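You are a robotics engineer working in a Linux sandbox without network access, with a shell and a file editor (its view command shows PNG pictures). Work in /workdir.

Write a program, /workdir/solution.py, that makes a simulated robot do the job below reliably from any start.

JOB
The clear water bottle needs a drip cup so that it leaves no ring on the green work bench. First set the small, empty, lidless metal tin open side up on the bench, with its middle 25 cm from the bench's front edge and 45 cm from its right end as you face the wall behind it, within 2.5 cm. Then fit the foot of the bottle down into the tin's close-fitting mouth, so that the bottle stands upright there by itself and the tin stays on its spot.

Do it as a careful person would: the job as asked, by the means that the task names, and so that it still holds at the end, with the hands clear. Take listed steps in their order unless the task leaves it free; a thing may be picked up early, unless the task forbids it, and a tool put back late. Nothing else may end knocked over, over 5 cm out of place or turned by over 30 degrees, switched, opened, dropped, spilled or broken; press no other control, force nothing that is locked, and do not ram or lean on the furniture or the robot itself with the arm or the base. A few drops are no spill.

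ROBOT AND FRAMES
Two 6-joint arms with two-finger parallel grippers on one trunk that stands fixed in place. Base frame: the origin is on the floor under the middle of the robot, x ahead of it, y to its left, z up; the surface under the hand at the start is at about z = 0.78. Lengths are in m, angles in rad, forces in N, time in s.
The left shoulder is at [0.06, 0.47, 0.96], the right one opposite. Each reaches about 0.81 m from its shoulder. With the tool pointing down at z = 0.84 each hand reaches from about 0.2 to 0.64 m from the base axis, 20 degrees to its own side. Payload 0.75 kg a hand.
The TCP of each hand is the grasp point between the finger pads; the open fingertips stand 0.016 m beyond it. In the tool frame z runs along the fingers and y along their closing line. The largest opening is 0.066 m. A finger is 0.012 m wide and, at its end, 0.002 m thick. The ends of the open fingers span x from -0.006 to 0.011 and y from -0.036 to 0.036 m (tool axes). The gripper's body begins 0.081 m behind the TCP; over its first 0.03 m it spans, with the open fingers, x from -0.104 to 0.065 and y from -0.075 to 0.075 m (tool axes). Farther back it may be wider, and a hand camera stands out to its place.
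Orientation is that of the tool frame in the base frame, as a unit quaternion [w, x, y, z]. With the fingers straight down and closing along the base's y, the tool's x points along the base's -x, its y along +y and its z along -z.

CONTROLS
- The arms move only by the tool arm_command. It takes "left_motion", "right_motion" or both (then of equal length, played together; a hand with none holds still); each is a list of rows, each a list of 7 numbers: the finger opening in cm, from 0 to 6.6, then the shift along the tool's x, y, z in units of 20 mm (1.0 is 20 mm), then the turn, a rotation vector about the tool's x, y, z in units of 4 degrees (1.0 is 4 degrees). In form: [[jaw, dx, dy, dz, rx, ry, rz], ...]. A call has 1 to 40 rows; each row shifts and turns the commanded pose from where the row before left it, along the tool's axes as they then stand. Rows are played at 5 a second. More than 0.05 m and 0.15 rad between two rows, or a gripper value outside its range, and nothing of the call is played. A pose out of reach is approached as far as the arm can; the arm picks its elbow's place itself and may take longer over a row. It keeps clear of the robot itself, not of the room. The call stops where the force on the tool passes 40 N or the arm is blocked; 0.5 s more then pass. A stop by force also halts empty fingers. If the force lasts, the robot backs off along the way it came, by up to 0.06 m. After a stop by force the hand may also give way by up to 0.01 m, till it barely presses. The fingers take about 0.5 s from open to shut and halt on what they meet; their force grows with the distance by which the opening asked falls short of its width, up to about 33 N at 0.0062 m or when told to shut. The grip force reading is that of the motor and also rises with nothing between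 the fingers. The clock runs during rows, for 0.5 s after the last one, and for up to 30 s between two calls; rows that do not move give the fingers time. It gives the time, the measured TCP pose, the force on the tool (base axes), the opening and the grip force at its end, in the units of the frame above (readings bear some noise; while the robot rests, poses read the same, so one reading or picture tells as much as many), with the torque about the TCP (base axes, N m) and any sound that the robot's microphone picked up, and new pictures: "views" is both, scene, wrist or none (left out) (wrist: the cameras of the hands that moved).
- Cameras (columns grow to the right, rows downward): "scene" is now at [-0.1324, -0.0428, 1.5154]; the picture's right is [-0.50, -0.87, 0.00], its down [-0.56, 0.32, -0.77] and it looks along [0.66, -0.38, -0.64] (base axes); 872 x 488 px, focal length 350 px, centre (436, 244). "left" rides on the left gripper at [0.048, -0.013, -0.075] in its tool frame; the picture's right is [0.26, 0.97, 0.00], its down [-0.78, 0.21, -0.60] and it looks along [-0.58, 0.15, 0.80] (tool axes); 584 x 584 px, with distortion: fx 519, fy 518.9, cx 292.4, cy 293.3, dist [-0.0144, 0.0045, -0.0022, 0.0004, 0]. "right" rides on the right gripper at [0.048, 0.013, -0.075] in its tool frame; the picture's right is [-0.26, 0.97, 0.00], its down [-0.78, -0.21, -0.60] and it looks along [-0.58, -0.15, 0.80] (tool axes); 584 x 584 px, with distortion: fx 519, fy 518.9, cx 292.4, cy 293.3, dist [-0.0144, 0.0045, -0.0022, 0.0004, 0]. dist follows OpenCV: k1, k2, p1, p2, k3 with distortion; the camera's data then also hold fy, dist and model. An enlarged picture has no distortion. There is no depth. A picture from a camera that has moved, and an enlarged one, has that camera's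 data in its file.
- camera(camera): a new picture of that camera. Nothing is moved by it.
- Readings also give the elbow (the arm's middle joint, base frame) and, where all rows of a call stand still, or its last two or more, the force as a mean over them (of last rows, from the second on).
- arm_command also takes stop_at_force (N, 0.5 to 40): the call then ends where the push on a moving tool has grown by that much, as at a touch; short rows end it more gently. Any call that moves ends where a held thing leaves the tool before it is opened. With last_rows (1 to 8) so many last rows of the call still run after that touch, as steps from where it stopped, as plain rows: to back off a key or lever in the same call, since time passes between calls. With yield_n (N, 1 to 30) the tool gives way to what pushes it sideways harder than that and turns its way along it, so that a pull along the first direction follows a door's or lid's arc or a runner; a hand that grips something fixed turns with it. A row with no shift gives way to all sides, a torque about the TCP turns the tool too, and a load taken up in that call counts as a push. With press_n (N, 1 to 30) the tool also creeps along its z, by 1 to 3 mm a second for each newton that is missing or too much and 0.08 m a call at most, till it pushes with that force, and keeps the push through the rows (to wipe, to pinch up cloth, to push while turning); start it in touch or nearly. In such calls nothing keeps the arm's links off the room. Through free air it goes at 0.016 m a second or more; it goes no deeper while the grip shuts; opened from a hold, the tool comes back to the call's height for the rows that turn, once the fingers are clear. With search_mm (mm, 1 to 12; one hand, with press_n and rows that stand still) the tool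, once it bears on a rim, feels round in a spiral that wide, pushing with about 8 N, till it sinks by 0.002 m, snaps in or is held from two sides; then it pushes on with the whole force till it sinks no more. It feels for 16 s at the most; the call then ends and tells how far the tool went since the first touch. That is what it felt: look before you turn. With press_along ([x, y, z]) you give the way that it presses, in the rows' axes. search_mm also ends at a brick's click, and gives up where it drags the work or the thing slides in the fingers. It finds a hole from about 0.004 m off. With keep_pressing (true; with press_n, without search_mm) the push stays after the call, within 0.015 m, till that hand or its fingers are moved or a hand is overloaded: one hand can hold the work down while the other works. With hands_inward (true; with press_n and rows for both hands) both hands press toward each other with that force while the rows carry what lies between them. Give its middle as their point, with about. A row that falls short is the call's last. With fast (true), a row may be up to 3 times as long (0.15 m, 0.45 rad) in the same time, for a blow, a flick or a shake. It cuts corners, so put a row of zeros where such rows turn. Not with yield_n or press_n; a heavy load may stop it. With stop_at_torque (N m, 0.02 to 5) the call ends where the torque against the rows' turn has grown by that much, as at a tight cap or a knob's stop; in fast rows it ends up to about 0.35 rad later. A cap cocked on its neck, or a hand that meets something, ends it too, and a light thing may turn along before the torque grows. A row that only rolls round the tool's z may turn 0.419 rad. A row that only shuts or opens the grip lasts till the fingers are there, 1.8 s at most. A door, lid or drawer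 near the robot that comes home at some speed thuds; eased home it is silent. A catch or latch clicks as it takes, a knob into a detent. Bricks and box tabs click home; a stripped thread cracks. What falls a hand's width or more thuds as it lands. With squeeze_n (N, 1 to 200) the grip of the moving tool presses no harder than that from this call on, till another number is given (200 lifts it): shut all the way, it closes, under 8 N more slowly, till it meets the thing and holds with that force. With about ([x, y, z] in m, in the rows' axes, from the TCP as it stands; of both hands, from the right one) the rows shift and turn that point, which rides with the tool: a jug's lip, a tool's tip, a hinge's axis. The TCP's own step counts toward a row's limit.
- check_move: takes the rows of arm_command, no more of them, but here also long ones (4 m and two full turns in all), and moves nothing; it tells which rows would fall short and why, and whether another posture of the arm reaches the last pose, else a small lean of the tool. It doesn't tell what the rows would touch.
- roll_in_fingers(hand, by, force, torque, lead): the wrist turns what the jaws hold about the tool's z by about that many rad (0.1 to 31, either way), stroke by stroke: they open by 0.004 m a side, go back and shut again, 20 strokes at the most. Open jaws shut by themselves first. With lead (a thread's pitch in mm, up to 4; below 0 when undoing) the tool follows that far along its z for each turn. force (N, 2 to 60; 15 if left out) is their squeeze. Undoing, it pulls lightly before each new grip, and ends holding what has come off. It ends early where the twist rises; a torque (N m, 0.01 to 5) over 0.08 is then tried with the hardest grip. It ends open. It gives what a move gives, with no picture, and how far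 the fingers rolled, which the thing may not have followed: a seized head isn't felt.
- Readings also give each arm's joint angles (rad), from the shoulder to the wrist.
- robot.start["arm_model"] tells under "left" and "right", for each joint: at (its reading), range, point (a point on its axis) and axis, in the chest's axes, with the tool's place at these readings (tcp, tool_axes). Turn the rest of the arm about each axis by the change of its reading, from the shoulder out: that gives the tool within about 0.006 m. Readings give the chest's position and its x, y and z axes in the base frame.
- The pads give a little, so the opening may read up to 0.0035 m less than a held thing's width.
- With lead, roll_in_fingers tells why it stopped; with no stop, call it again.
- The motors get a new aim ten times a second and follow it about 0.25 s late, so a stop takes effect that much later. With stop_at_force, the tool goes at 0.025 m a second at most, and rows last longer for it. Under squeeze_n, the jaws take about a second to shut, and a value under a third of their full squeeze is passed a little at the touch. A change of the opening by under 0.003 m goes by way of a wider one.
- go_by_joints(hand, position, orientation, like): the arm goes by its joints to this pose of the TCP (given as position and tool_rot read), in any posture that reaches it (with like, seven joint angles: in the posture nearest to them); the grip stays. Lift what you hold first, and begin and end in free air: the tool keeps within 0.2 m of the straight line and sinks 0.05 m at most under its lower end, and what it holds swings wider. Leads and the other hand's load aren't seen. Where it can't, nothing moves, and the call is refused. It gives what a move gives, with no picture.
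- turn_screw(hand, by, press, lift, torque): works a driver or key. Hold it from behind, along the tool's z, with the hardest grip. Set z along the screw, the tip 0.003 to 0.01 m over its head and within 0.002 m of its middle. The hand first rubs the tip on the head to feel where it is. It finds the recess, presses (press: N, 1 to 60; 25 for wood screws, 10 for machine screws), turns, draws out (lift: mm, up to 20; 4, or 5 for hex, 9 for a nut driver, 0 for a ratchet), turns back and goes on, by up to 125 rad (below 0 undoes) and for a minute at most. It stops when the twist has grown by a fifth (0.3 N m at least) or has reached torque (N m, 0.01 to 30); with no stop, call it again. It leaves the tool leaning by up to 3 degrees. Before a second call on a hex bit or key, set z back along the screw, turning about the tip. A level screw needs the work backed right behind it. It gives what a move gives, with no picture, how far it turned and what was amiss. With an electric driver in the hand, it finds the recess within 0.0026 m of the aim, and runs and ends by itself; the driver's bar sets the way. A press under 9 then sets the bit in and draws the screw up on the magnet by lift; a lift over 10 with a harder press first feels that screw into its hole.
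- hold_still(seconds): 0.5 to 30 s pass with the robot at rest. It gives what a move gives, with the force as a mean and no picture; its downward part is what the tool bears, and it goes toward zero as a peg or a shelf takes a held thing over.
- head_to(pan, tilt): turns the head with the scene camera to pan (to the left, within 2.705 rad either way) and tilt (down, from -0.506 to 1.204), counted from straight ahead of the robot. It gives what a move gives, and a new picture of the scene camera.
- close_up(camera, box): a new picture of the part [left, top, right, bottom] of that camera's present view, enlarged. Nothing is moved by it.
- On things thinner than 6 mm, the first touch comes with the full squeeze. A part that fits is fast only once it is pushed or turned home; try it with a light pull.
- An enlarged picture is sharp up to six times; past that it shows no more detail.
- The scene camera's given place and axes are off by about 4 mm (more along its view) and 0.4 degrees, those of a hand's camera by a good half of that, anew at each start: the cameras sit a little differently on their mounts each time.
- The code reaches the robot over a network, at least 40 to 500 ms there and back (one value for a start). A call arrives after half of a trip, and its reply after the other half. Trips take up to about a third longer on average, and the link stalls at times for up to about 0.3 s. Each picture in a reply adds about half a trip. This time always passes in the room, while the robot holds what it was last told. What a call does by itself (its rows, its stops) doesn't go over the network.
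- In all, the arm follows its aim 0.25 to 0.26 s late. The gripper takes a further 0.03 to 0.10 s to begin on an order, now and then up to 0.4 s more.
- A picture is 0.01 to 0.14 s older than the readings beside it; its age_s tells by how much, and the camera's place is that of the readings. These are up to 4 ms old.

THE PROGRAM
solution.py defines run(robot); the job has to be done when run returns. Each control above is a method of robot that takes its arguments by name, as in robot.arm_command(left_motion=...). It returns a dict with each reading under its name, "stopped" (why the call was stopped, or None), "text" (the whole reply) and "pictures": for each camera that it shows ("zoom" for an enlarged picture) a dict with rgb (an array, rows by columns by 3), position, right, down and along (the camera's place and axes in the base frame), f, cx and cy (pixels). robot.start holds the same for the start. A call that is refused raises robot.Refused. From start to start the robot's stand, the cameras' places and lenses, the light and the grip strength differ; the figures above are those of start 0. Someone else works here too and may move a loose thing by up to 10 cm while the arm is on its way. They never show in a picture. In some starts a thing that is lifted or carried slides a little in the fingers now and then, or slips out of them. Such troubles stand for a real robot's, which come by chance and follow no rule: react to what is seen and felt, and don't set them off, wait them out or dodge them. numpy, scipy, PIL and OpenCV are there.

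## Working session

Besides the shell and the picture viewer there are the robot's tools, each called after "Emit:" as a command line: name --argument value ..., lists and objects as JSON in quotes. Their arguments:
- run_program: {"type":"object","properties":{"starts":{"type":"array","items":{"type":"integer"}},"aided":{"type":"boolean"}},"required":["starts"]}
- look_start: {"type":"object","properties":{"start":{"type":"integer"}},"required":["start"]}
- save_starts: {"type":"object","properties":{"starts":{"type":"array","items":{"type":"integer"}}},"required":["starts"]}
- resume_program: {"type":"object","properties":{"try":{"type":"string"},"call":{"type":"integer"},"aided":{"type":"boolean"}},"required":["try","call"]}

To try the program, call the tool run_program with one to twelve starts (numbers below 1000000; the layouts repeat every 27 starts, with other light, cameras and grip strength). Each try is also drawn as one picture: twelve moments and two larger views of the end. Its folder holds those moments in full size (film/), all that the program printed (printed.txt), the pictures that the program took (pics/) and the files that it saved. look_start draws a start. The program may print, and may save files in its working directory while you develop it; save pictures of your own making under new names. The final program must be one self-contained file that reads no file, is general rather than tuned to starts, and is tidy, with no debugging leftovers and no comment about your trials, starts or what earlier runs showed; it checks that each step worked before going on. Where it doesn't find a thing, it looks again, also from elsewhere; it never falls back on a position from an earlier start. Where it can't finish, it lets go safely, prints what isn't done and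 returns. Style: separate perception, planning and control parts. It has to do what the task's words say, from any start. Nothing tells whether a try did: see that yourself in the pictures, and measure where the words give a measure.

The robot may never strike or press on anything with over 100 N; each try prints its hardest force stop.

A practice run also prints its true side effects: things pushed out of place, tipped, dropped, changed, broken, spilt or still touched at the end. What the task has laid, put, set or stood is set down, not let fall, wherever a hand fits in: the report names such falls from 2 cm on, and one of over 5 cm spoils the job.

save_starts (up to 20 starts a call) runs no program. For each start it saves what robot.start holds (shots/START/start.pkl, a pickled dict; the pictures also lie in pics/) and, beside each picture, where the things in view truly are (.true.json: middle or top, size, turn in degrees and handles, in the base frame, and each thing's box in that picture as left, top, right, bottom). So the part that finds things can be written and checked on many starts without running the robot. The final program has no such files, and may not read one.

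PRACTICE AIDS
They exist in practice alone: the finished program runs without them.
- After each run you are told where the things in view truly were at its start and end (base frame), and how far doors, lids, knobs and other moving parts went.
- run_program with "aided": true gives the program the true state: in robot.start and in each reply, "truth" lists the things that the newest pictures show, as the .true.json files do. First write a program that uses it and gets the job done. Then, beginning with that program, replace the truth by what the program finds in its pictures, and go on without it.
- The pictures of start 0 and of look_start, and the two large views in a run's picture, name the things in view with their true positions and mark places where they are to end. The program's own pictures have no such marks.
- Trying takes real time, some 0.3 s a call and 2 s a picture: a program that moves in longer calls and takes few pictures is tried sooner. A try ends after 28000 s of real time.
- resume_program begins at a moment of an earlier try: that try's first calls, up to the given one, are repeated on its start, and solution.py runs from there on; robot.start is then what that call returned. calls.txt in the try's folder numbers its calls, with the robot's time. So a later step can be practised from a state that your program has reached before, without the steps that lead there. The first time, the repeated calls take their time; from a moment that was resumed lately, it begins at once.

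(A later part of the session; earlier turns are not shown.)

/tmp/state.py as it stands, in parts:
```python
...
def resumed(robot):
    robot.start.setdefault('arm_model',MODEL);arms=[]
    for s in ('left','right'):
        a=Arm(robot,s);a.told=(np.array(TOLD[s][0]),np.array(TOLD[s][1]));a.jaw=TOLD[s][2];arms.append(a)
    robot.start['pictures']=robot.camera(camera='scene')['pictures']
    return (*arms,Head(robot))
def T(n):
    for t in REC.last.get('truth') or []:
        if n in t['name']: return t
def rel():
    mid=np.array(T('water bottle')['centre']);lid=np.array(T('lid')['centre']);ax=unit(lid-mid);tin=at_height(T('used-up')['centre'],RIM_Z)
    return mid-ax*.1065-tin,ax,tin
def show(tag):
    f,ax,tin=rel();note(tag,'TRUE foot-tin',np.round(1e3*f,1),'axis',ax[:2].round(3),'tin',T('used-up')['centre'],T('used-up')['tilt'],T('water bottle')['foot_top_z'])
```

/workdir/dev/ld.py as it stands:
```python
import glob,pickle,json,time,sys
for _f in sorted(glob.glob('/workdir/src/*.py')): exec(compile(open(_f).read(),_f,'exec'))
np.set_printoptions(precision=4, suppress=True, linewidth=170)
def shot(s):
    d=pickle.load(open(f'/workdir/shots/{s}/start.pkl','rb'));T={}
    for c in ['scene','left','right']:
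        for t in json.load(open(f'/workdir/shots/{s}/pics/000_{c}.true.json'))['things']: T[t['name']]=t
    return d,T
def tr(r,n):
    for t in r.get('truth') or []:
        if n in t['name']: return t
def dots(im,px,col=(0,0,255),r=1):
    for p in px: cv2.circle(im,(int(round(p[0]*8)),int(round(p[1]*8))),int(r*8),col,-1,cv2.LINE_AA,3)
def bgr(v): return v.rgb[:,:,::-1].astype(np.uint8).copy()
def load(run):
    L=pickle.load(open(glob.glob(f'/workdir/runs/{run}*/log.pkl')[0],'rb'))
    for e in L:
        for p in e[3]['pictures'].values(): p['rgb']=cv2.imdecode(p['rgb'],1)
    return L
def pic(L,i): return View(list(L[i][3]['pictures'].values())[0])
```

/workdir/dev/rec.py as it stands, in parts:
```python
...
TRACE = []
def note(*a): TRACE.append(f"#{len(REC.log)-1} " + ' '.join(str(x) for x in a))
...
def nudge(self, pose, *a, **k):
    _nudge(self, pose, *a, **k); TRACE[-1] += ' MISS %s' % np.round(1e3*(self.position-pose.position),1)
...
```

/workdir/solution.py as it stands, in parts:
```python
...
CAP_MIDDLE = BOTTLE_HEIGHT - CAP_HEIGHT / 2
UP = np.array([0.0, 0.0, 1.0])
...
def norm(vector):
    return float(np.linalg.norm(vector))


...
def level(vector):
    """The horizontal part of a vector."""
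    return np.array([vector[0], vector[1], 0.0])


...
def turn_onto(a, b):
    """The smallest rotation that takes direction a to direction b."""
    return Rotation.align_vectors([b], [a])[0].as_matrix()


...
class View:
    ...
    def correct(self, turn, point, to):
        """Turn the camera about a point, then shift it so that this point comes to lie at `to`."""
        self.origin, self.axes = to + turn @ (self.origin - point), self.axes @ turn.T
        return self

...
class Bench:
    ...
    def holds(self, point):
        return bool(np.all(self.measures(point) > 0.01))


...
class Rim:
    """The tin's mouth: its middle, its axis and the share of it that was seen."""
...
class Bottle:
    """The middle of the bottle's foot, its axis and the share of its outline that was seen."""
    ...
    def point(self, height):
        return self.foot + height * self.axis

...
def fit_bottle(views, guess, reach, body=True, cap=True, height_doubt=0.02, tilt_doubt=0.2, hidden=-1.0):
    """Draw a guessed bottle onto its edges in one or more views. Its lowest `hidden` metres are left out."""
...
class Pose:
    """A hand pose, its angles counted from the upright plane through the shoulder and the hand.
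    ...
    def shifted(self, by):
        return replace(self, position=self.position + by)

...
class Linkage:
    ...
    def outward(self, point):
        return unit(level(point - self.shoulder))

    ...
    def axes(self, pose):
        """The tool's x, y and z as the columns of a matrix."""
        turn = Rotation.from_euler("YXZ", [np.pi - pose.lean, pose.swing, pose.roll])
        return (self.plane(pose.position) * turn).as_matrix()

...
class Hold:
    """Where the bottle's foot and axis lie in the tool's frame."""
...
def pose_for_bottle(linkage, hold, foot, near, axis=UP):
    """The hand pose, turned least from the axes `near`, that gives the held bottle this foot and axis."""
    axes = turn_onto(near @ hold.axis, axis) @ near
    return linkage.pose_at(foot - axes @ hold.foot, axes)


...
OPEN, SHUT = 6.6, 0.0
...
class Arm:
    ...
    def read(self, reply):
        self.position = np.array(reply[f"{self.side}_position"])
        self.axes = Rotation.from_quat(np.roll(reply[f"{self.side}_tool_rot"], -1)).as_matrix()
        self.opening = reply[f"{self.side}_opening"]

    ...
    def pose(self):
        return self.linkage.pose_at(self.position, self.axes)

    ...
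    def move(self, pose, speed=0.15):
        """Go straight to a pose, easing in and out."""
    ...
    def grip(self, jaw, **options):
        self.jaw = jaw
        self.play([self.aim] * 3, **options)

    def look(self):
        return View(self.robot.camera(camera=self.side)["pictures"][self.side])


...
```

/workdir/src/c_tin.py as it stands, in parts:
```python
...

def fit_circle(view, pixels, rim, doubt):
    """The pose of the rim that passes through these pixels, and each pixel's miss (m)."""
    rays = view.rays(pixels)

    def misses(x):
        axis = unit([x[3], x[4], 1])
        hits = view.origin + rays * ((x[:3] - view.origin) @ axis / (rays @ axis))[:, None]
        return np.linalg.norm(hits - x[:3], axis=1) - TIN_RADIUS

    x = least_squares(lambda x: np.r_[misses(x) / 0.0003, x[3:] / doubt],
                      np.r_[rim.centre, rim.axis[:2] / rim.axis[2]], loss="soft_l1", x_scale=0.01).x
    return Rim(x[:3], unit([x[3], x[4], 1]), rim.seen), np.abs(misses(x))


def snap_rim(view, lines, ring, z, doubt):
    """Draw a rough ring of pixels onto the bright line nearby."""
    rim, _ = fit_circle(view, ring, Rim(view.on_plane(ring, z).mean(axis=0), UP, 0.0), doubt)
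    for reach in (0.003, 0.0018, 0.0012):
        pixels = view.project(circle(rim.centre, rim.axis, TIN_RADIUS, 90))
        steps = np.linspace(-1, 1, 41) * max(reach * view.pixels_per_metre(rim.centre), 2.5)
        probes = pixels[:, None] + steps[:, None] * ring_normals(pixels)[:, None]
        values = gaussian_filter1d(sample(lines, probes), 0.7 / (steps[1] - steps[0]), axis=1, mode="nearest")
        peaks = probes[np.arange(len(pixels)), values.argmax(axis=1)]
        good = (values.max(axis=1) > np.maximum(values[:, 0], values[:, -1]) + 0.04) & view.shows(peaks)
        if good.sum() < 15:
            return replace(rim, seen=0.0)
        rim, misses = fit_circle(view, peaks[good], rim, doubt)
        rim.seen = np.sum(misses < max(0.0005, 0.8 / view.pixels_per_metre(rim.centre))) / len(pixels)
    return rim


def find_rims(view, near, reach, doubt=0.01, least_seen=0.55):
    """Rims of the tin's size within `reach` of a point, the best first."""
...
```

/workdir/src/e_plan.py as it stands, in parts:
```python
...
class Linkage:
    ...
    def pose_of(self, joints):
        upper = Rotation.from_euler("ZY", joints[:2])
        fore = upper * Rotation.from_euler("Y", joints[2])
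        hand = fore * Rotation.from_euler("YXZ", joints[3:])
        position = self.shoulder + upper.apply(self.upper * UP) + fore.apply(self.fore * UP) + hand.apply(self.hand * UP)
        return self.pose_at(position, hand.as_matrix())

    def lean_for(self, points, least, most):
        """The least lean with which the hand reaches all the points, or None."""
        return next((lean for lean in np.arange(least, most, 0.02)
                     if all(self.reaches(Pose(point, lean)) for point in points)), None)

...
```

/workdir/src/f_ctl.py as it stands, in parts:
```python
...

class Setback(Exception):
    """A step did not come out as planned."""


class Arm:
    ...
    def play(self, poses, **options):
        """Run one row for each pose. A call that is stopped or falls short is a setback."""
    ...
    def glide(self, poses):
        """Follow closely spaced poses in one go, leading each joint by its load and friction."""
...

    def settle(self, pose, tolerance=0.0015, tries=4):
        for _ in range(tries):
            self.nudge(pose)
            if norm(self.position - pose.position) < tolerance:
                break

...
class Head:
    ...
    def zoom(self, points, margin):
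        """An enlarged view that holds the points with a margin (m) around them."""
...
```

View /workdir/my/a.png

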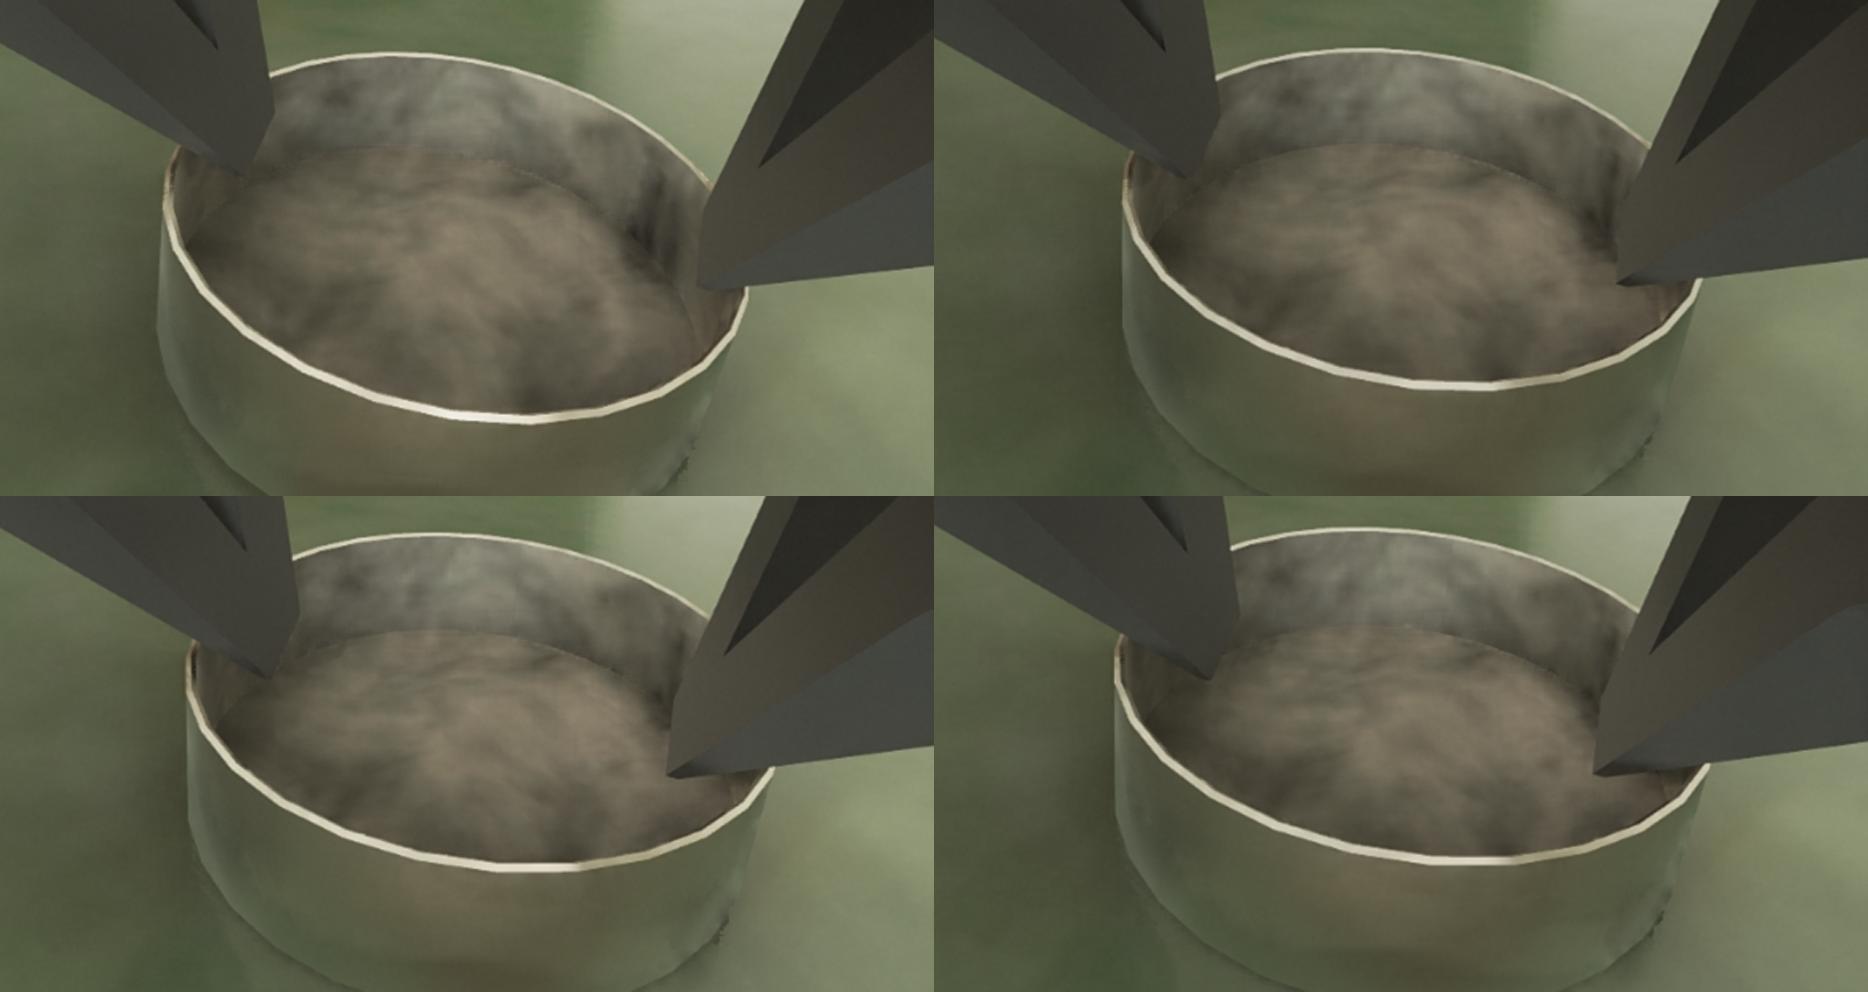

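```bash
cd /workdir && python3 - <<'EOF'
import cv2,numpy as np,glob
ims=[cv2.imread(f)[::-1,::-1] for f in sorted(glob.glob('runs/018_start0/pics/*zoom.png'))];ims=[i for i in ims if i.shape[0]==584]
cv2.imwrite('my/a.png',np.hstack([ims[0],ims[2],ims[-1]]))
EOF
```

```text
(no output)
```

View /workdir/my/a.png

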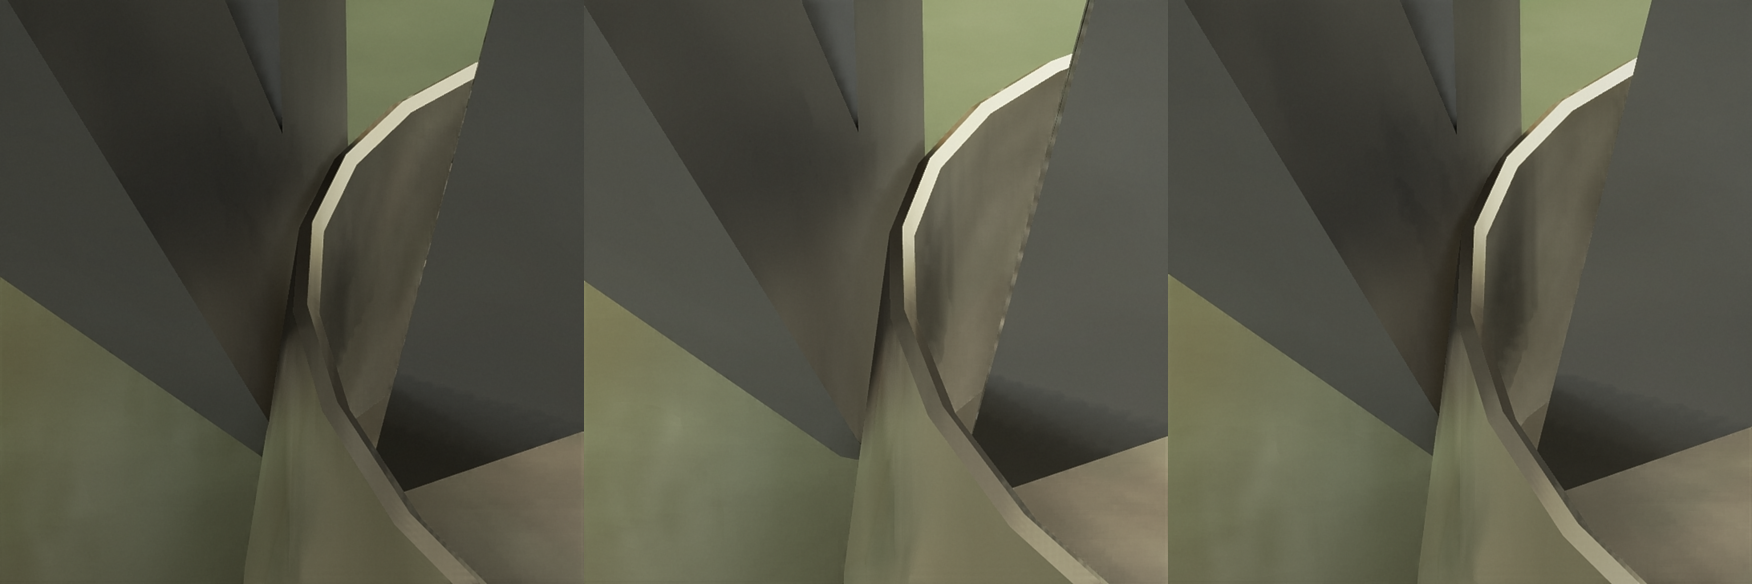

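```bash
cd /workdir && python3 - <<'EOF'
s=open('src/c_tin.py').read()
s=s.replace('''def fit_circle(view, pixels, rim, doubt):
    """The pose of the rim that passes through these pixels, and each pixel's miss (m)."""''','''def fit_circle(view, pixels, rim, z, doubt):
    """The pose of the rim, about level at height z, that passes through these pixels, and each pixel's miss (m)."""''')
s=s.replace("x[3:] / doubt],","x[3:] / doubt, (x[2] - z) / doubt],")
s=s.replace("UP, 0.0), doubt)","UP, 0.0), z, doubt)").replace("peaks[good], rim, doubt)","peaks[good], rim, z, doubt)")
open('src/c_tin.py','w').write(s)
EOF
cat > dev/x4.py <<'EOF'
def run(robot):
    L,R,H=resumed(robot);H.zoom(np.array([.47,-.08,.9]),.15);show('begin')
    L0=np.array([[-3,-39,-16,-12,-2,-3],[3,2,3,0,2,3]])*1e-3;R.leads=L0.copy()
    tin0=rel()[2];out=R.linkage.outward(tin0);B=np.array([out,np.cross(UP,out),UP]);S={'A':R.axes}
    def fix(f,ax): S['hold']=Hold(R.axes.T@(-CAP_MIDDLE*ax),R.axes.T@ax);S['mouth']=R.position-CAP_MIDDLE*ax-f
    def go(h): R.nudge(pose_for_bottle(R.linkage,S['hold'],S['mouth']+1e-3*h*UP,S['A']));TRACE.pop()
    L.move(Pose(tin0-.11*L.linkage.outward(tin0)+.05*UP,.7))
    fix(*rel()[:2]);go(25)
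    rim=find_rims(L.look(),tin0,.04,.1,.5)[0];werr=turn_onto(rim.axis,UP);note(rim)
    srim=find_rims(H.zoom(tin0,.06),tin0,.03,.001,.3)[0];note(srim)
    def measure(tag):
        vs=[H.zoom([srim.centre,srim.centre+.13*UP],.05).correct(np.eye(3),srim.centre,tin0),L.look().correct(werr,rim.centre,tin0)]
        f,ax,tin=rel();seen=[]
        for v in vs:
            r=find_rims(v,tin,.01,.0002,.2)[0];v.correct(np.eye(3),r.centre,tin);seen.append(r.seen)
        b=fit_bottle(vs,Bottle(tin+f,ax),.004,cap=False,height_doubt=.0001,hidden=.014);g=b.point(.004)-tin
        note(tag,'true',np.round(1e3*B@f,1),'vis',np.round(1e3*B@g,2)[:2],'tilt',np.degrees(B@ax)[:2].round(1),np.degrees(B@b.axis)[:2].round(1),'tin',np.round(1e3*B@(tin-tin0))[:2],T('used-up')['tilt'],'yaw',T('used-up')['yaw'],T('water bottle')['yaw'],R.opening,np.round(seen+[b.seen],2))
        return b.foot-tin,b.axis
    for yaw,h in ((22.5,-1),(22.5,3),(22.5,8),(22.5,12)):
        fix(*rel()[:2]);go(8)
        S['A']=Rotation.from_euler('z',yaw-(T('water bottle')['yaw']-T('used-up')['yaw']),degrees=True).as_matrix()@R.axes
        go(h+6)
        for k in range(7):
            f,ax=measure('h %d'%h)
            if k>1 and norm(level(f))<.0006: break
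            fix(f,ax);go(h+max(0,3-1.5*k))
        R.grip(3.6);TRACE.pop();measure('     FREE');R.grip(SHUT);TRACE.pop()
        if R.opening<.02: break
EOF
cat src/*.py /tmp/state.py dev/x4.py dev/rec.py > solution.py
```

```text
(no output)
```

Emit:
resume_program --try "runs/006_start0" --call 80 --aided true

```text
start 0: the program ran to its end; ended at 94 s after 23 calls; force stops 0; side effects: bottle tipped; bottle was dropped, not set down; picture: runs/019_start0/film.png
truly, at the start (base frame, m): used-up polish tin middle [0.45, 0.08, 0.789], turned -90.0 degrees; green work bench top [0.49, 0.32, 0.78], turned -90.0 degrees; water bottle middle [0.53, -0.2, 0.886], turned -90.0 degrees; lid middle [0.53, -0.2, 0.99], turned -90.0 degrees; sole brush middle [0.55, -0.38, 0.797], turned -70.0 degrees; right bench drawer middle [0.406, -0.187, 0.662], slid to 0.0 (shut 0.0, open 0.33); right small cupboard door middle [0.774, -0.119, 1.002], turned to 0.0 degrees (shut 0.0, open 112.0)
truly, at the end (base frame, m): used-up polish tin middle [0.445, -0.093, 0.789], turned -90.0 degrees; green work bench top [0.49, 0.32, 0.78], turned -90.0 degrees; water bottle middle [0.572, 0.012, 0.812], turned -52.0 degrees; lid middle [0.654, 0.076, 0.812], turned -52.0 degrees; right bench drawer middle [0.406, -0.187, 0.662], slid to 0.0 (shut 0.0, open 0.33); right small cupboard door middle [0.774, -0.119, 1.002], turned to 0.0 degrees (shut 0.0, open 112.0); middle bench drawer middle [0.406, 0.32, 0.662], slid to 0.0 (shut 0.0, open 0.33); sole brush middle [0.55, -0.38, 0.797], turned -70.0 degrees; left small cupboard door middle [0.774, 0.159, 1.002], turned to 0.0 degrees (shut 0.0, open 112.0)
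truly, parts that move: right bench drawer slides from 0 (shut) to 330 (open) mm: 0 at the start, 0 to 0 on the way, 0 at the end; right small cupboard door turns from 0 (shut) to 112 (open) degrees: 0 at the start, 0 to 0 on the way, 0 at the end; middle bench drawer slides from 0 (shut) to 330 (open) mm: 0 at the start, 0 to 0 on the way, 0 at the end; left small cupboard door turns from 0 (shut) to 112 (open) degrees: 0 at the start, 0 to 0 on the way, 0 at the end
```

```bash
cd /workdir && dev/tr 019 | cut -c1-230;  python3 - <<'EOF'
import cv2,numpy as np,glob
fs=sorted(glob.glob('runs/019_start0/pics/*left.png'))[-2:]
ims=[cv2.imread(f)[::-1,::-1] for f in fs]
cv2.imwrite('my/a.png',np.hstack(ims))
EOF
```

```text
#2 begin TRUE foot-tin [-1. -1. 1.5] axis [-0.019 0.01 ] tin [0.469, -0.077, 0.789] 0 [0.799, 1.014]
#3 78.7 l run/move [0.4057 0.0102 0.8548] dq [-99 23 174 -618 2 -286] lead [-4 9 7 -8 -3 -2] open 0.0658 0.1 F [1.4, -2.7, 5.1] 
#5 Rim(centre=([0.4667, -0.0797, 0.7968]), axis=([-0.0236, -0.0193, 0.9995]), seen=(0.8888))
#6 Rim(centre=([0.4596, -0.0781, 0.7948]), axis=([0.0003, -0. , 1. ]), seen=(0.6666))
#10 h -1 true [0.6 3.5 4.5] vis [0.86 3.65] tilt [0. 0.] [-0.3 0.4] tin [0. 0.] 0 yaw -102.0 -79.0 0.0277 [0.54 0.56 0.71]
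#13 h -1 true [-0.8 2.2 1.5] vis [-0.92 0.74] tilt [0.4 -1.2] [0.1 -0.1] tin [0. 0.] 0 yaw -102.0 -78.0 0.0274 [0.6 0.56 0.73]
#16 h -1 true [-1.4 0. -0.5] vis [-0.7 0.69] tilt [0.8 -0.8] [0.2 -0.5] tin [0. 0.] 0 yaw -102.0 -79.0 0.0274 [0.61 0.6 0.74]
#19 h -1 true [0.7 -0.7 -1.5] vis [-0.39 -0.43] tilt [0. 0.] [0.1 0.3] tin [0. 0.] 0 yaw -102.0 -78.0 0.0274 [0.58 0.56 0.72]
#22 FREE true [58.4 -1.4 14. ] vis [67.24 0.09] tilt [57. -5.9] [57.1 -4. ] tin [-28. 5.] 1 yaw -90.0 -52.0 0.0356 [0.37 0.56 0.54]
```

View /workdir/my/a.png

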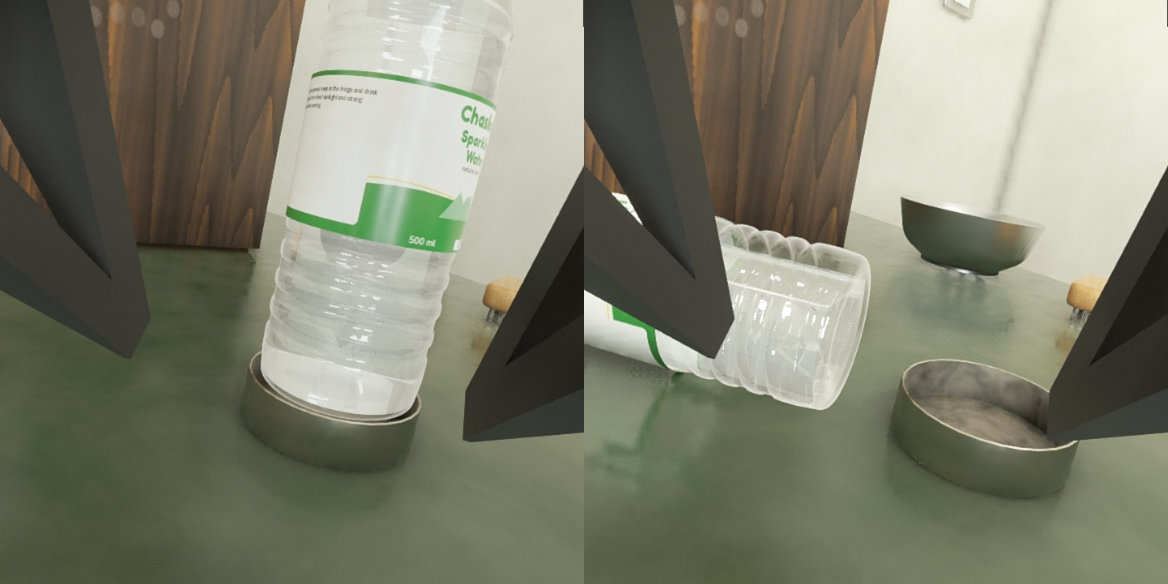

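```bash
cd /workdir && python3 - <<'EOF'
s=open('dev/x4.py').read()
s=s.replace("((22.5,-1),(22.5,3),(22.5,8),(22.5,12))","((22.5,7),(22.5,7),(22.5,12))")
s=s.replace("R.grip(3.6);TRACE.pop();measure('     FREE');R.grip(SHUT);TRACE.pop()",
"""R.grip(3.12);TRACE.pop();g,ax=measure('     FREE');R.nudge(R.pose.shifted(g+CAP_MIDDLE*ax-f-CAP_MIDDLE*UP));R.leads=L0.copy();R.grip(SHUT);measure('     regripped')""")
open('dev/x4.py','w').write(s)
EOF
cat src/*.py /tmp/state.py dev/x4.py dev/rec.py > solution.py
```

```text
(no output)
```

Emit:
resume_program --try "runs/006_start0" --call 80 --aided true

```text
start 0: the program crashed; ended at 98 s after 27 calls; force stops 0; side effects: bottle/cap is still touched; bottle does not stay where it was left; picture: runs/020_start0/film.png
truly, at the start (base frame, m): used-up polish tin middle [0.45, 0.08, 0.789], turned -90.0 degrees; green work bench top [0.49, 0.32, 0.78], turned -90.0 degrees; water bottle middle [0.53, -0.2, 0.886], turned -90.0 degrees; lid middle [0.53, -0.2, 0.99], turned -90.0 degrees; sole brush middle [0.55, -0.38, 0.797], turned -70.0 degrees; right bench drawer middle [0.406, -0.187, 0.662], slid to 0.0 (shut 0.0, open 0.33); right small cupboard door middle [0.774, -0.119, 1.002], turned to 0.0 degrees (shut 0.0, open 112.0)
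truly, at the end (base frame, m): used-up polish tin middle [0.462, -0.071, 0.809], turned -103.0 degrees; green work bench top [0.49, 0.32, 0.78], turned -90.0 degrees; water bottle middle [0.463, -0.072, 0.92], turned -78.0 degrees; lid middle [0.465, -0.073, 1.024], turned -78.0 degrees; right bench drawer middle [0.406, -0.187, 0.662], slid to 0.0 (shut 0.0, open 0.33); right small cupboard door middle [0.774, -0.119, 1.002], turned to 0.0 degrees (shut 0.0, open 112.0); middle bench drawer middle [0.406, 0.32, 0.662], slid to 0.0 (shut 0.0, open 0.33); sole brush middle [0.55, -0.38, 0.797], turned -70.0 degrees; left small cupboard door middle [0.774, 0.159, 1.002], turned to 0.0 degrees (shut 0.0, open 112.0)
truly, parts that move: right bench drawer slides from 0 (shut) to 330 (open) mm: 0 at the start, 0 to 0 on the way, 0 at the end; right small cupboard door turns from 0 (shut) to 112 (open) degrees: 0 at the start, 0 to 0 on the way, 0 at the end; middle bench drawer slides from 0 (shut) to 330 (open) mm: 0 at the start, 0 to 0 on the way, 0 at the end; left small cupboard door turns from 0 (shut) to 112 (open) degrees: 0 at the start, 0 to 0 on the way, 0 at the end
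Traceback (most recent call last):
  File "solution.py", line 748, in run
    try: _run(REC)
         ~~~~^^^^^
  File "solution.py", line 703, in run
    f,ax=measure('h %d'%h)
         ~~~~~~~^^^^^^^^^^
  File "solution.py", line 694, in measure
    r=find_rims(v,tin,.01,.0002,.2)[0];v.correct(np.eye(3),r.centre,tin);seen.append(r.seen)
      ~~~~~~~~~~~~~~~~~~~~~~~~~~~~~^^^
IndexError: list index out of range
```

```bash
cd /workdir && dev/tr 020 | cut -c1-230;  python3 - <<'EOF'
import cv2,numpy as np,glob
fs=sorted(glob.glob('runs/020_start0/pics/*left.png'))[-4:]
ims=[cv2.imread(f)[::-1,::-1][:,130:] for f in fs]
cv2.imwrite('my/a.png',np.hstack(ims))
EOF
```

```text
#2 begin TRUE foot-tin [-1. -1. 1.5] axis [-0.019 0.01 ] tin [0.469, -0.077, 0.789] 0 [0.799, 1.014]
#3 78.7 l run/move [0.4057 0.0102 0.8548] dq [-99 23 174 -618 2 -286] lead [-4 9 7 -8 -3 -2] open 0.0658 0.1 F [1.4, -2.7, 5.1] 
#5 Rim(centre=([0.4667, -0.0797, 0.7968]), axis=([-0.0236, -0.0193, 0.9995]), seen=(0.8888))
#6 Rim(centre=([0.4597, -0.0781, 0.7947]), axis=([0.0003, -0. , 1. ]), seen=(0.6777))
#10 h 7 true [-3. 7.1 9.5] vis [-2.58 6.05] tilt [0.8 -0.8] [0.3 0.1] tin [0. 0.] 0 yaw -102.0 -79.0 0.0277 [0.57 0.59 0.7 ]
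#13 h 7 true [-0.8 0.7 8.5] vis [-0.28 -0.32] tilt [0.8 -0.8] [0.3 -0. ] tin [0. 0.] 0 yaw -102.0 -79.0 0.0277 [0.61 0.6 0.74]
#16 h 7 true [-0. 0. 8.5] vis [-0.29 0.18] tilt [0.4 -0.4] [0.3 -0. ] tin [0. 0.] 0 yaw -102.0 -79.0 0.0274 [0.61 0.59 0.73]
#19 FREE true [-2.3 0.7 -3.3] vis [-1.39 0.78] tilt [3.6 -1.1] [2.9 -0.6] tin [-1. 1.] 0 yaw -100.0 -79.0 0.0316 [0.6 0.38 0.73]
#20 92.6 r N [0.484 -0.0758 1.0015] dq [-4 34 -30 -32 -4 4] lead [-5 12 -7 0 -4 -1] open 0.0316 0.3 F [-10.1, -8.1, 0.4] MISS [2.4 2.3 10.4]
#21 93.9 r run/grip [0.4843 -0.0759 1.0014] dq [-3 1 -2 3 -7 0] lead [-2 11 -5 -3 3 -1] open 0.0305 31.8 F [-8.6, -6.3, 0.6] 
#23 regripped true [-1. 0.8 -4.7] vis [-0.77 -0.05] tilt [6.7 -1.8] [6.7 -1.5] tin [-1. 2.] 0 yaw -100.0 -77.0 0.0305 [0.6 0.37 0.83]
```

View /workdir/my/a.png

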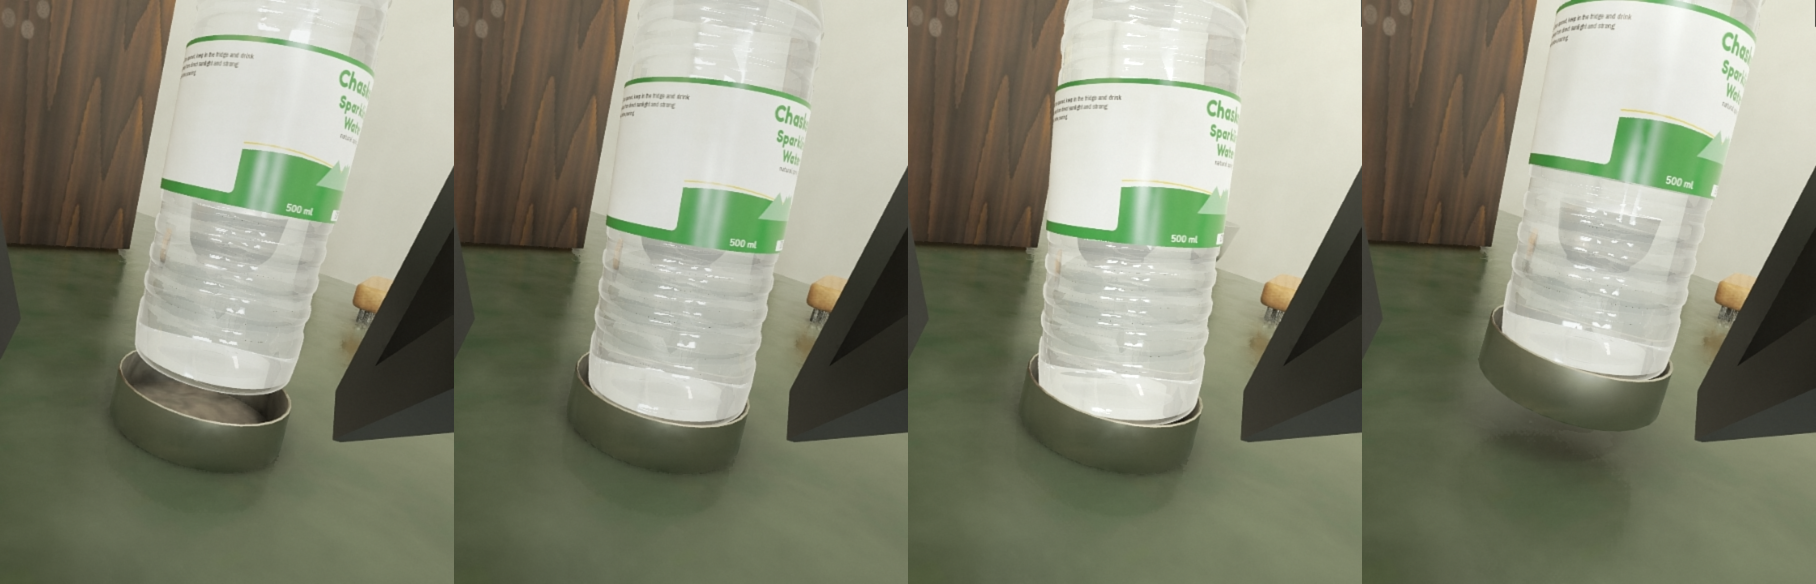

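```bash
cd /workdir && python3 - <<'EOF'
s=open('src/e_plan.py').read()
s=s.replace('''    def lean_for(''','''    def torques(self, pose, force):
        """The joint torques with which the hand pushes with this force."""
        joints = self.joints(pose)
        moved = [self.pose_of(joints + step).position for step in 1e-4 * np.eye(6)]
        return (moved - self.pose_of(joints).position) @ force / 1e-4

    def lean_for(''')
open('src/e_plan.py','w').write(s)
s=open('src/f_ctl.py').read()
s=s.replace('''

class Setback''','''# The joints' stiffness (N m per rad of lead).
STIFFNESS = np.array([200, 215, 230, 95, 95, 95])


class Setback''',1)
s=s.replace('''    def settle(self''','''    def press(self, poses, forces):
        """Follow the poses while pushing with these forces on what the hand holds."""
        linkage = self.linkage
        self.play([linkage.pose_of(linkage.joints(pose) + linkage.torques(pose, force) / STIFFNESS)
                   for pose, force in zip(poses, forces)])

    def settle(self''')
open('src/f_ctl.py','w').write(s)
s=open('dev/x4.py').read()
s=s[:s.index("    for yaw,h in")]
s=s.replace("r=find_rims(v,tin,.01,.0002,.2)[0];","r=(find_rims(v,tin,.01,.0002,.2)+[Rim(tin,UP,0)])[0];")
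s=s.replace("R.opening,np.round(seen","R.opening,REC.last['right_contact_force'],np.round(seen")
s+='''    def AX(t): return np.cos(np.radians(t))*UP+np.sin(np.radians(t))*out
    def P(a,h,t): return pose_for_bottle(R.linkage,S['hold'],S['mouth']+1e-3*(a*out+h*UP),S['A'],AX(t))
    def path(*pts):
        rows=[]
        for a,b in zip(pts,pts[1:]): rows+=list(np.linspace(a[:3],b[:3],b[3]+1)[1:])
        return [P(*r) for r in rows]
    S['A']=Rotation.from_euler('z',22-(T('water bottle')['yaw']-T('used-up')['yaw']),degrees=True).as_matrix()@R.axes
    for w in ((-3,14),(-3,9),(-3,6),(-3,3),(-2,-1)):
        R.nudge(P(*w,10));TRACE.pop();fix(*measure(str(w)))
    R.glide(path((-2,-1,10),(3,-2.5,10,8),(5,-7,10,8)));measure('slid')
    here=B@(R.position+R.axes@S['hold'].foot-S['mouth'])*1e3;S['mouth']=S['mouth']+1e-3*level(here@B)
    last=(10,0)
    for t,F in ((10,12),(10,25),(7,25),(4,25),(1,25),(-2,25),(3,25),(0,25),(0,0)):
        w=np.linspace(last,(t,F),9)[1:];last=(t,F)
        R.press([P(0,-6,a) for a,b in w],[-b*AX(a) for a,b in w]);TRACE.pop();measure('press %d %d'%last)
'''
open('dev/x4.py','w').write(s)
EOF
cat src/*.py /tmp/state.py dev/x4.py dev/rec.py > solution.py
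```

```text
(no output)
```

Emit:
resume_program --try "runs/006_start0" --call 80 --aided true

```text
start 0: the program crashed; ended at 84 s after 9 calls; force stops 0; side effects: bottle is still touched; bottle/cap is still touched; bottle does not stay where it was left; picture: runs/021_start0/film.png
truly, at the start (base frame, m): used-up polish tin middle [0.45, 0.08, 0.789], turned -90.0 degrees; green work bench top [0.49, 0.32, 0.78], turned -90.0 degrees; water bottle middle [0.53, -0.2, 0.886], turned -90.0 degrees; lid middle [0.53, -0.2, 0.99], turned -90.0 degrees; sole brush middle [0.55, -0.38, 0.797], turned -70.0 degrees; right bench drawer middle [0.406, -0.187, 0.662], slid to 0.0 (shut 0.0, open 0.33); right small cupboard door middle [0.774, -0.119, 1.002], turned to 0.0 degrees (shut 0.0, open 112.0)
truly, at the end (base frame, m): used-up polish tin middle [0.469, -0.077, 0.789], turned -102.0 degrees; green work bench top [0.49, 0.32, 0.78], turned -90.0 degrees; water bottle middle [0.481, -0.063, 0.917], turned -79.0 degrees; lid middle [0.494, -0.052, 1.019], turned -79.0 degrees; right bench drawer middle [0.406, -0.187, 0.662], slid to 0.0 (shut 0.0, open 0.33); right small cupboard door middle [0.774, -0.119, 1.002], turned to 0.0 degrees (shut 0.0, open 112.0); left small cupboard door middle [0.774, 0.159, 1.002], turned to 0.0 degrees (shut 0.0, open 112.0); middle bench drawer middle [0.406, 0.32, 0.662], slid to 0.0 (shut 0.0, open 0.33); sole brush middle [0.55, -0.38, 0.797], turned -70.0 degrees
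truly, parts that move: right bench drawer slides from 0 (shut) to 330 (open) mm: 0 at the start, 0 to 0 on the way, 0 at the end; right small cupboard door turns from 0 (shut) to 112 (open) degrees: 0 at the start, 0 to 0 on the way, 0 at the end; middle bench drawer slides from 0 (shut) to 330 (open) mm: 0 at the start, 0 to 0 on the way, 0 at the end; left small cupboard door turns from 0 (shut) to 112 (open) degrees: 0 at the start, 0 to 0 on the way, 0 at the end
Traceback (most recent call last):
  File "solution.py", line 767, in run
    try: _run(REC)
         ~~~~^^^^^
  File "solution.py", line 720, in run
    R.nudge(P(*w,10));TRACE.pop();fix(*measure(str(w)))
                                       ~~~~~~~^^^^^^^^
  File "solution.py", line 710, in measure
    note(tag,'true',np.round(1e3*B@f,1),'vis',np.round(1e3*B@g,2)[:2],'tilt',np.degrees(B@ax)[:2].round(1),np.degrees(B@b.axis)[:2].round(1),'tin',np.round(1e3*B@(tin-tin0))[:2],T('used-up')['tilt'],'yaw',T('used-up')['yaw'],T('water bottle')['yaw'],R.opening,REC.last['right_contact_force'],np.round(seen+[b.seen],2))
                                                                                                                                                                                                                                                                    ~~~~~~~~^^^^^^^^^^^^^^^^^^^^^^^
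KeyError: 'right_contact_force'
```

```bash
cd /workdir && sed -i "s/REC.last\['right_contact_force'\]/[e[3] for e in REC.log if 'right_contact_force' in e[3]][-1]['right_contact_force']/" dev/x4.py && cat src/*.py /tmp/state.py dev/x4.py dev/rec.py > solution.py
```

```text
(no output)
```

Emit:
resume_program --try "runs/006_start0" --call 80 --aided true

```text
start 0: the program crashed; ended at 100 s after 31 calls; force stops 1, the hardest at 40 N; side effects: bottle is still touched; bottle/cap is still touched; picture: runs/022_start0/film.png
truly, at the start (base frame, m): used-up polish tin middle [0.45, 0.08, 0.789], turned -90.0 degrees; green work bench top [0.49, 0.32, 0.78], turned -90.0 degrees; water bottle middle [0.53, -0.2, 0.886], turned -90.0 degrees; lid middle [0.53, -0.2, 0.99], turned -90.0 degrees; sole brush middle [0.55, -0.38, 0.797], turned -70.0 degrees; right bench drawer middle [0.406, -0.187, 0.662], slid to 0.0 (shut 0.0, open 0.33); right small cupboard door middle [0.774, -0.119, 1.002], turned to 0.0 degrees (shut 0.0, open 112.0)
truly, at the end (base frame, m): used-up polish tin middle [0.473, -0.072, 0.789], turned -104.0 degrees; green work bench top [0.49, 0.32, 0.78], turned -90.0 degrees; water bottle middle [0.485, -0.062, 0.899], turned -78.0 degrees; lid middle [0.5, -0.05, 1.001], turned -78.0 degrees; right bench drawer middle [0.406, -0.187, 0.662], slid to 0.0 (shut 0.0, open 0.33); right small cupboard door middle [0.774, -0.119, 1.002], turned to 0.0 degrees (shut 0.0, open 112.0); left small cupboard door middle [0.774, 0.159, 1.002], turned to 0.0 degrees (shut 0.0, open 112.0); middle bench drawer middle [0.406, 0.32, 0.662], slid to 0.0 (shut 0.0, open 0.33); sole brush middle [0.55, -0.38,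 0.797], turned -70.0 degrees
truly, parts that move: right bench drawer slides from 0 (shut) to 330 (open) mm: 0 at the start, 0 to 0 on the way, 0 at the end; right small cupboard door turns from 0 (shut) to 112 (open) degrees: 0 at the start, 0 to 0 on the way, 0 at the end; middle bench drawer slides from 0 (shut) to 330 (open) mm: 0 at the start, 0 to 0 on the way, 0 at the end; left small cupboard door turns from 0 (shut) to 112 (open) degrees: 0 at the start, 0 to 0 on the way, 0 at the end
Traceback (most recent call last):
  File "solution.py", line 767, in run
    try: _run(REC)
         ~~~~^^^^^
  File "solution.py", line 726, in run
    R.press([P(0,-6,a) for a,b in w],[-b*AX(a) for a,b in w]);TRACE.pop();measure('press %d %d'%last)
    ~~~~~~~^^^^^^^^^^^^^^^^^^^^^^^^^^^^^^^^^^^^^^^^^^^^^^^^^^
  File "solution.py", line 637, in press
    self.play([linkage.pose_of(linkage.joints(pose) + linkage.torques(pose, force) / STIFFNESS)
    ~~~~~~~~~^^^^^^^^^^^^^^^^^^^^^^^^^^^^^^^^^^^^^^^^^^^^^^^^^^^^^^^^^^^^^^^^^^^^^^^^^^^^^^^^^^
  File "solution.py", line 754, in play
    try: _play(self, poses, **o)
         ~~~~~^^^^^^^^^^^^^^^^^^
  File "solution.py", line 597, in play
    raise Setback(f"the {self.side} arm stopped: {trouble}")
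<run_path>.Setback: the right arm stopped: stopped in row 3 (right hand): the force on the tool passed its limit at 40 N (the readings are from after the stop); the commanded pose is now the measured one
```

```bash
cd /workdir && dev/tr 022 | cut -c1-230|tail -n +5;  python3 - <<'EOF'
exec(open('/workdir/dev/ld.py').read())
L=load('022')
for i in (28,31): print([l for l in L[i][3]['text'].split('\n') if l.startswith('right')]); print(np.array(L[i][2]['right_motion']).round(2))
EOF
```

```text
#9 (-3, 14) true [2.3 1.5 12.8] vis [2.46 0.88] tilt [9. -0.2] [9.1 0.1] tin [0. 0.] 0 yaw -102.0 -80.0 0.0277 [-13.3, -13.7, -8.3] [0.62 0.58 0.93]
#12 (-3, 9) true [-10.4 -0.2 4.6] vis [-8.68 0.81] tilt [11.3 -0.2] [10.9 -0.2] tin [0. 0.] 0 yaw -102.0 -80.0 0.0274 [-7.4, -6.4, -4.9] [0.51 0.61 0.84]
#15 (-3, 6) true [-5.4 -2.2 4.2] vis [-5.53 -1.84] tilt [10.2 0.2] [10.4 0.3] tin [0. 0.] 0 yaw -102.0 -79.0 0.0274 [-7.8, -6.9, -3.3] [0.54 0.63 0.89]
#18 (-3, 3) true [0.4 0.7 4.9] vis [1.19 0.19] tilt [9.3 -0.6] [9.4 -0.2] tin [0. 0.] 0 yaw -102.0 -79.0 0.0274 [-1.5, 1.8, 1.0] [0.6 0.57 0.92]
#21 (-2, -1) true [-1.9 -1.5 0.2] vis [-0.2 -1.04] tilt [10.2 0.2] [9.8 0.3] tin [0. 0.] 0 yaw -102.0 -79.0 0.0274 [-0.8, -1.2, 1.5] [0.59 0.44 0.91]
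#22 93.9 r run/glide [0.5019 -0.0543 0.9905] dq [-3 28 -36 2 -10 -1] lead [-3 1 -5 -14 2 1] open 0.0274 32.8 F [-13.1, -12.1, -3.1] 
#24 slid true [-1.2 0.7 -2. ] vis [0.07 -0.44] tilt [9.4 -0.6] [9.2 0.2] tin [10. 0.] 0 yaw -102.0 -78.0 0.0274 [-13.1, -12.1, -3.1] [0.59 0.42 0.89]
#27 press 10 12 true [-4.2 -0.8 -3.6] vis [-1.42 -0.47] tilt [10.6 -0.2] [9.7 0.1] tin [9. 1.] 0 yaw -104.0 -78.0 0.0274 [7.4, 6.6, 19.1] [0.59 0.41 0.89]
#30 press 10 25 true [-4.2 0.7 -3.6] vis [-1.75 -0.41] tilt [10.7 -1. ] [10. -0.3] tin [8. 1.] 0 yaw -103.0 -78.0 0.0274 [10.3, 7.4, 30.8] [0.54 0.4 0.88]
#31 100.5 r run/press [0.5007 -0.0572 0.9846] dq [0 0 6 5 0 2] lead [2 15 153 -78 -7 4] open 0.0274 32.7 F [-10.8, -12.8, -7.0] stopped in row 3 (right hand): the force on the tool passed its limit at 40 N (the readings are from a
['right_position: [0.5023, -0.0558, 0.988]', 'right_tool_rot: [0.308, -0.315, 0.892, 0.099]', 'right_contact_force: [10.3, 7.4, 30.8]', 'right_moment: [0.56, -0.4, 0.1]', 'right_opening: 0.0274', 'right_grasp_force: 33.1', 'right_joint angles: [0.778, 0.473, 0.0, 1.279, -0.113, 0.74, 0.157]', 'right_elbow: [0.1951, -0.337, 1.1999]', "right joints allow a turn about the tool's z of: [2.793, -3.142]"]
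[[ 0.    0.17 -0.    0.14  0.01  0.15 -0.01]
 [ 0.    0.17 -0.    0.14  0.01  0.15 -0.01]
 [ 0.    0.17 -0.    0.14  0.01  0.15 -0.01]
 [ 0.    0.17 -0.    0.14  0.01  0.15 -0.01]
 [ 0.    0.17 -0.    0.14  0.01  0.15 -0.01]
 [ 0.    0.16 -0.    0.14  0.01  0.15 -0.01]
 [ 0.    0.16 -0.    0.14  0.01  0.15 -0.01]
 [ 0.    0.16 -0.    0.14  0.01  0.15 -0.01]]
['right_position: [0.5007, -0.0572, 0.9846]', 'right_tool_rot: [0.303, -0.315, 0.894, 0.097]', 'right_contact_force: [-10.8, -12.8, -7.0]', 'right_moment: [0.41, -0.28, 0.02]', 'right_opening: 0.0274', 'right_grasp_force: 32.7', 'right_joint angles: [0.778, 0.471, 0.0, 1.288, -0.113, 0.742, 0.157]', 'right_elbow: [0.1951, -0.337, 1.1999]', "right joints allow a turn about the tool's z of: [2.793, -3.142]"]
[[ 0.    0.05 -0.01 -0.05 -0.01 -0.09  0.01]
 [ 0.    0.05 -0.01 -0.05 -0.01 -0.09  0.01]
 [ 0.    0.05 -0.01 -0.05 -0.01 -0.09  0.01]
 [ 0.    0.05 -0.01 -0.05 -0.01 -0.09  0.01]
 [ 0.    0.05 -0.01 -0.05 -0.01 -0.09  0.01]
 [ 0.    0.05 -0.01 -0.05 -0.01 -0.09  0.01]
 [ 0.    0.05 -0.01 -0.05 -0.01 -0.1   0.01]
 [ 0.    0.05 -0.01 -0.05 -0.01 -0.1   0.01]]
```

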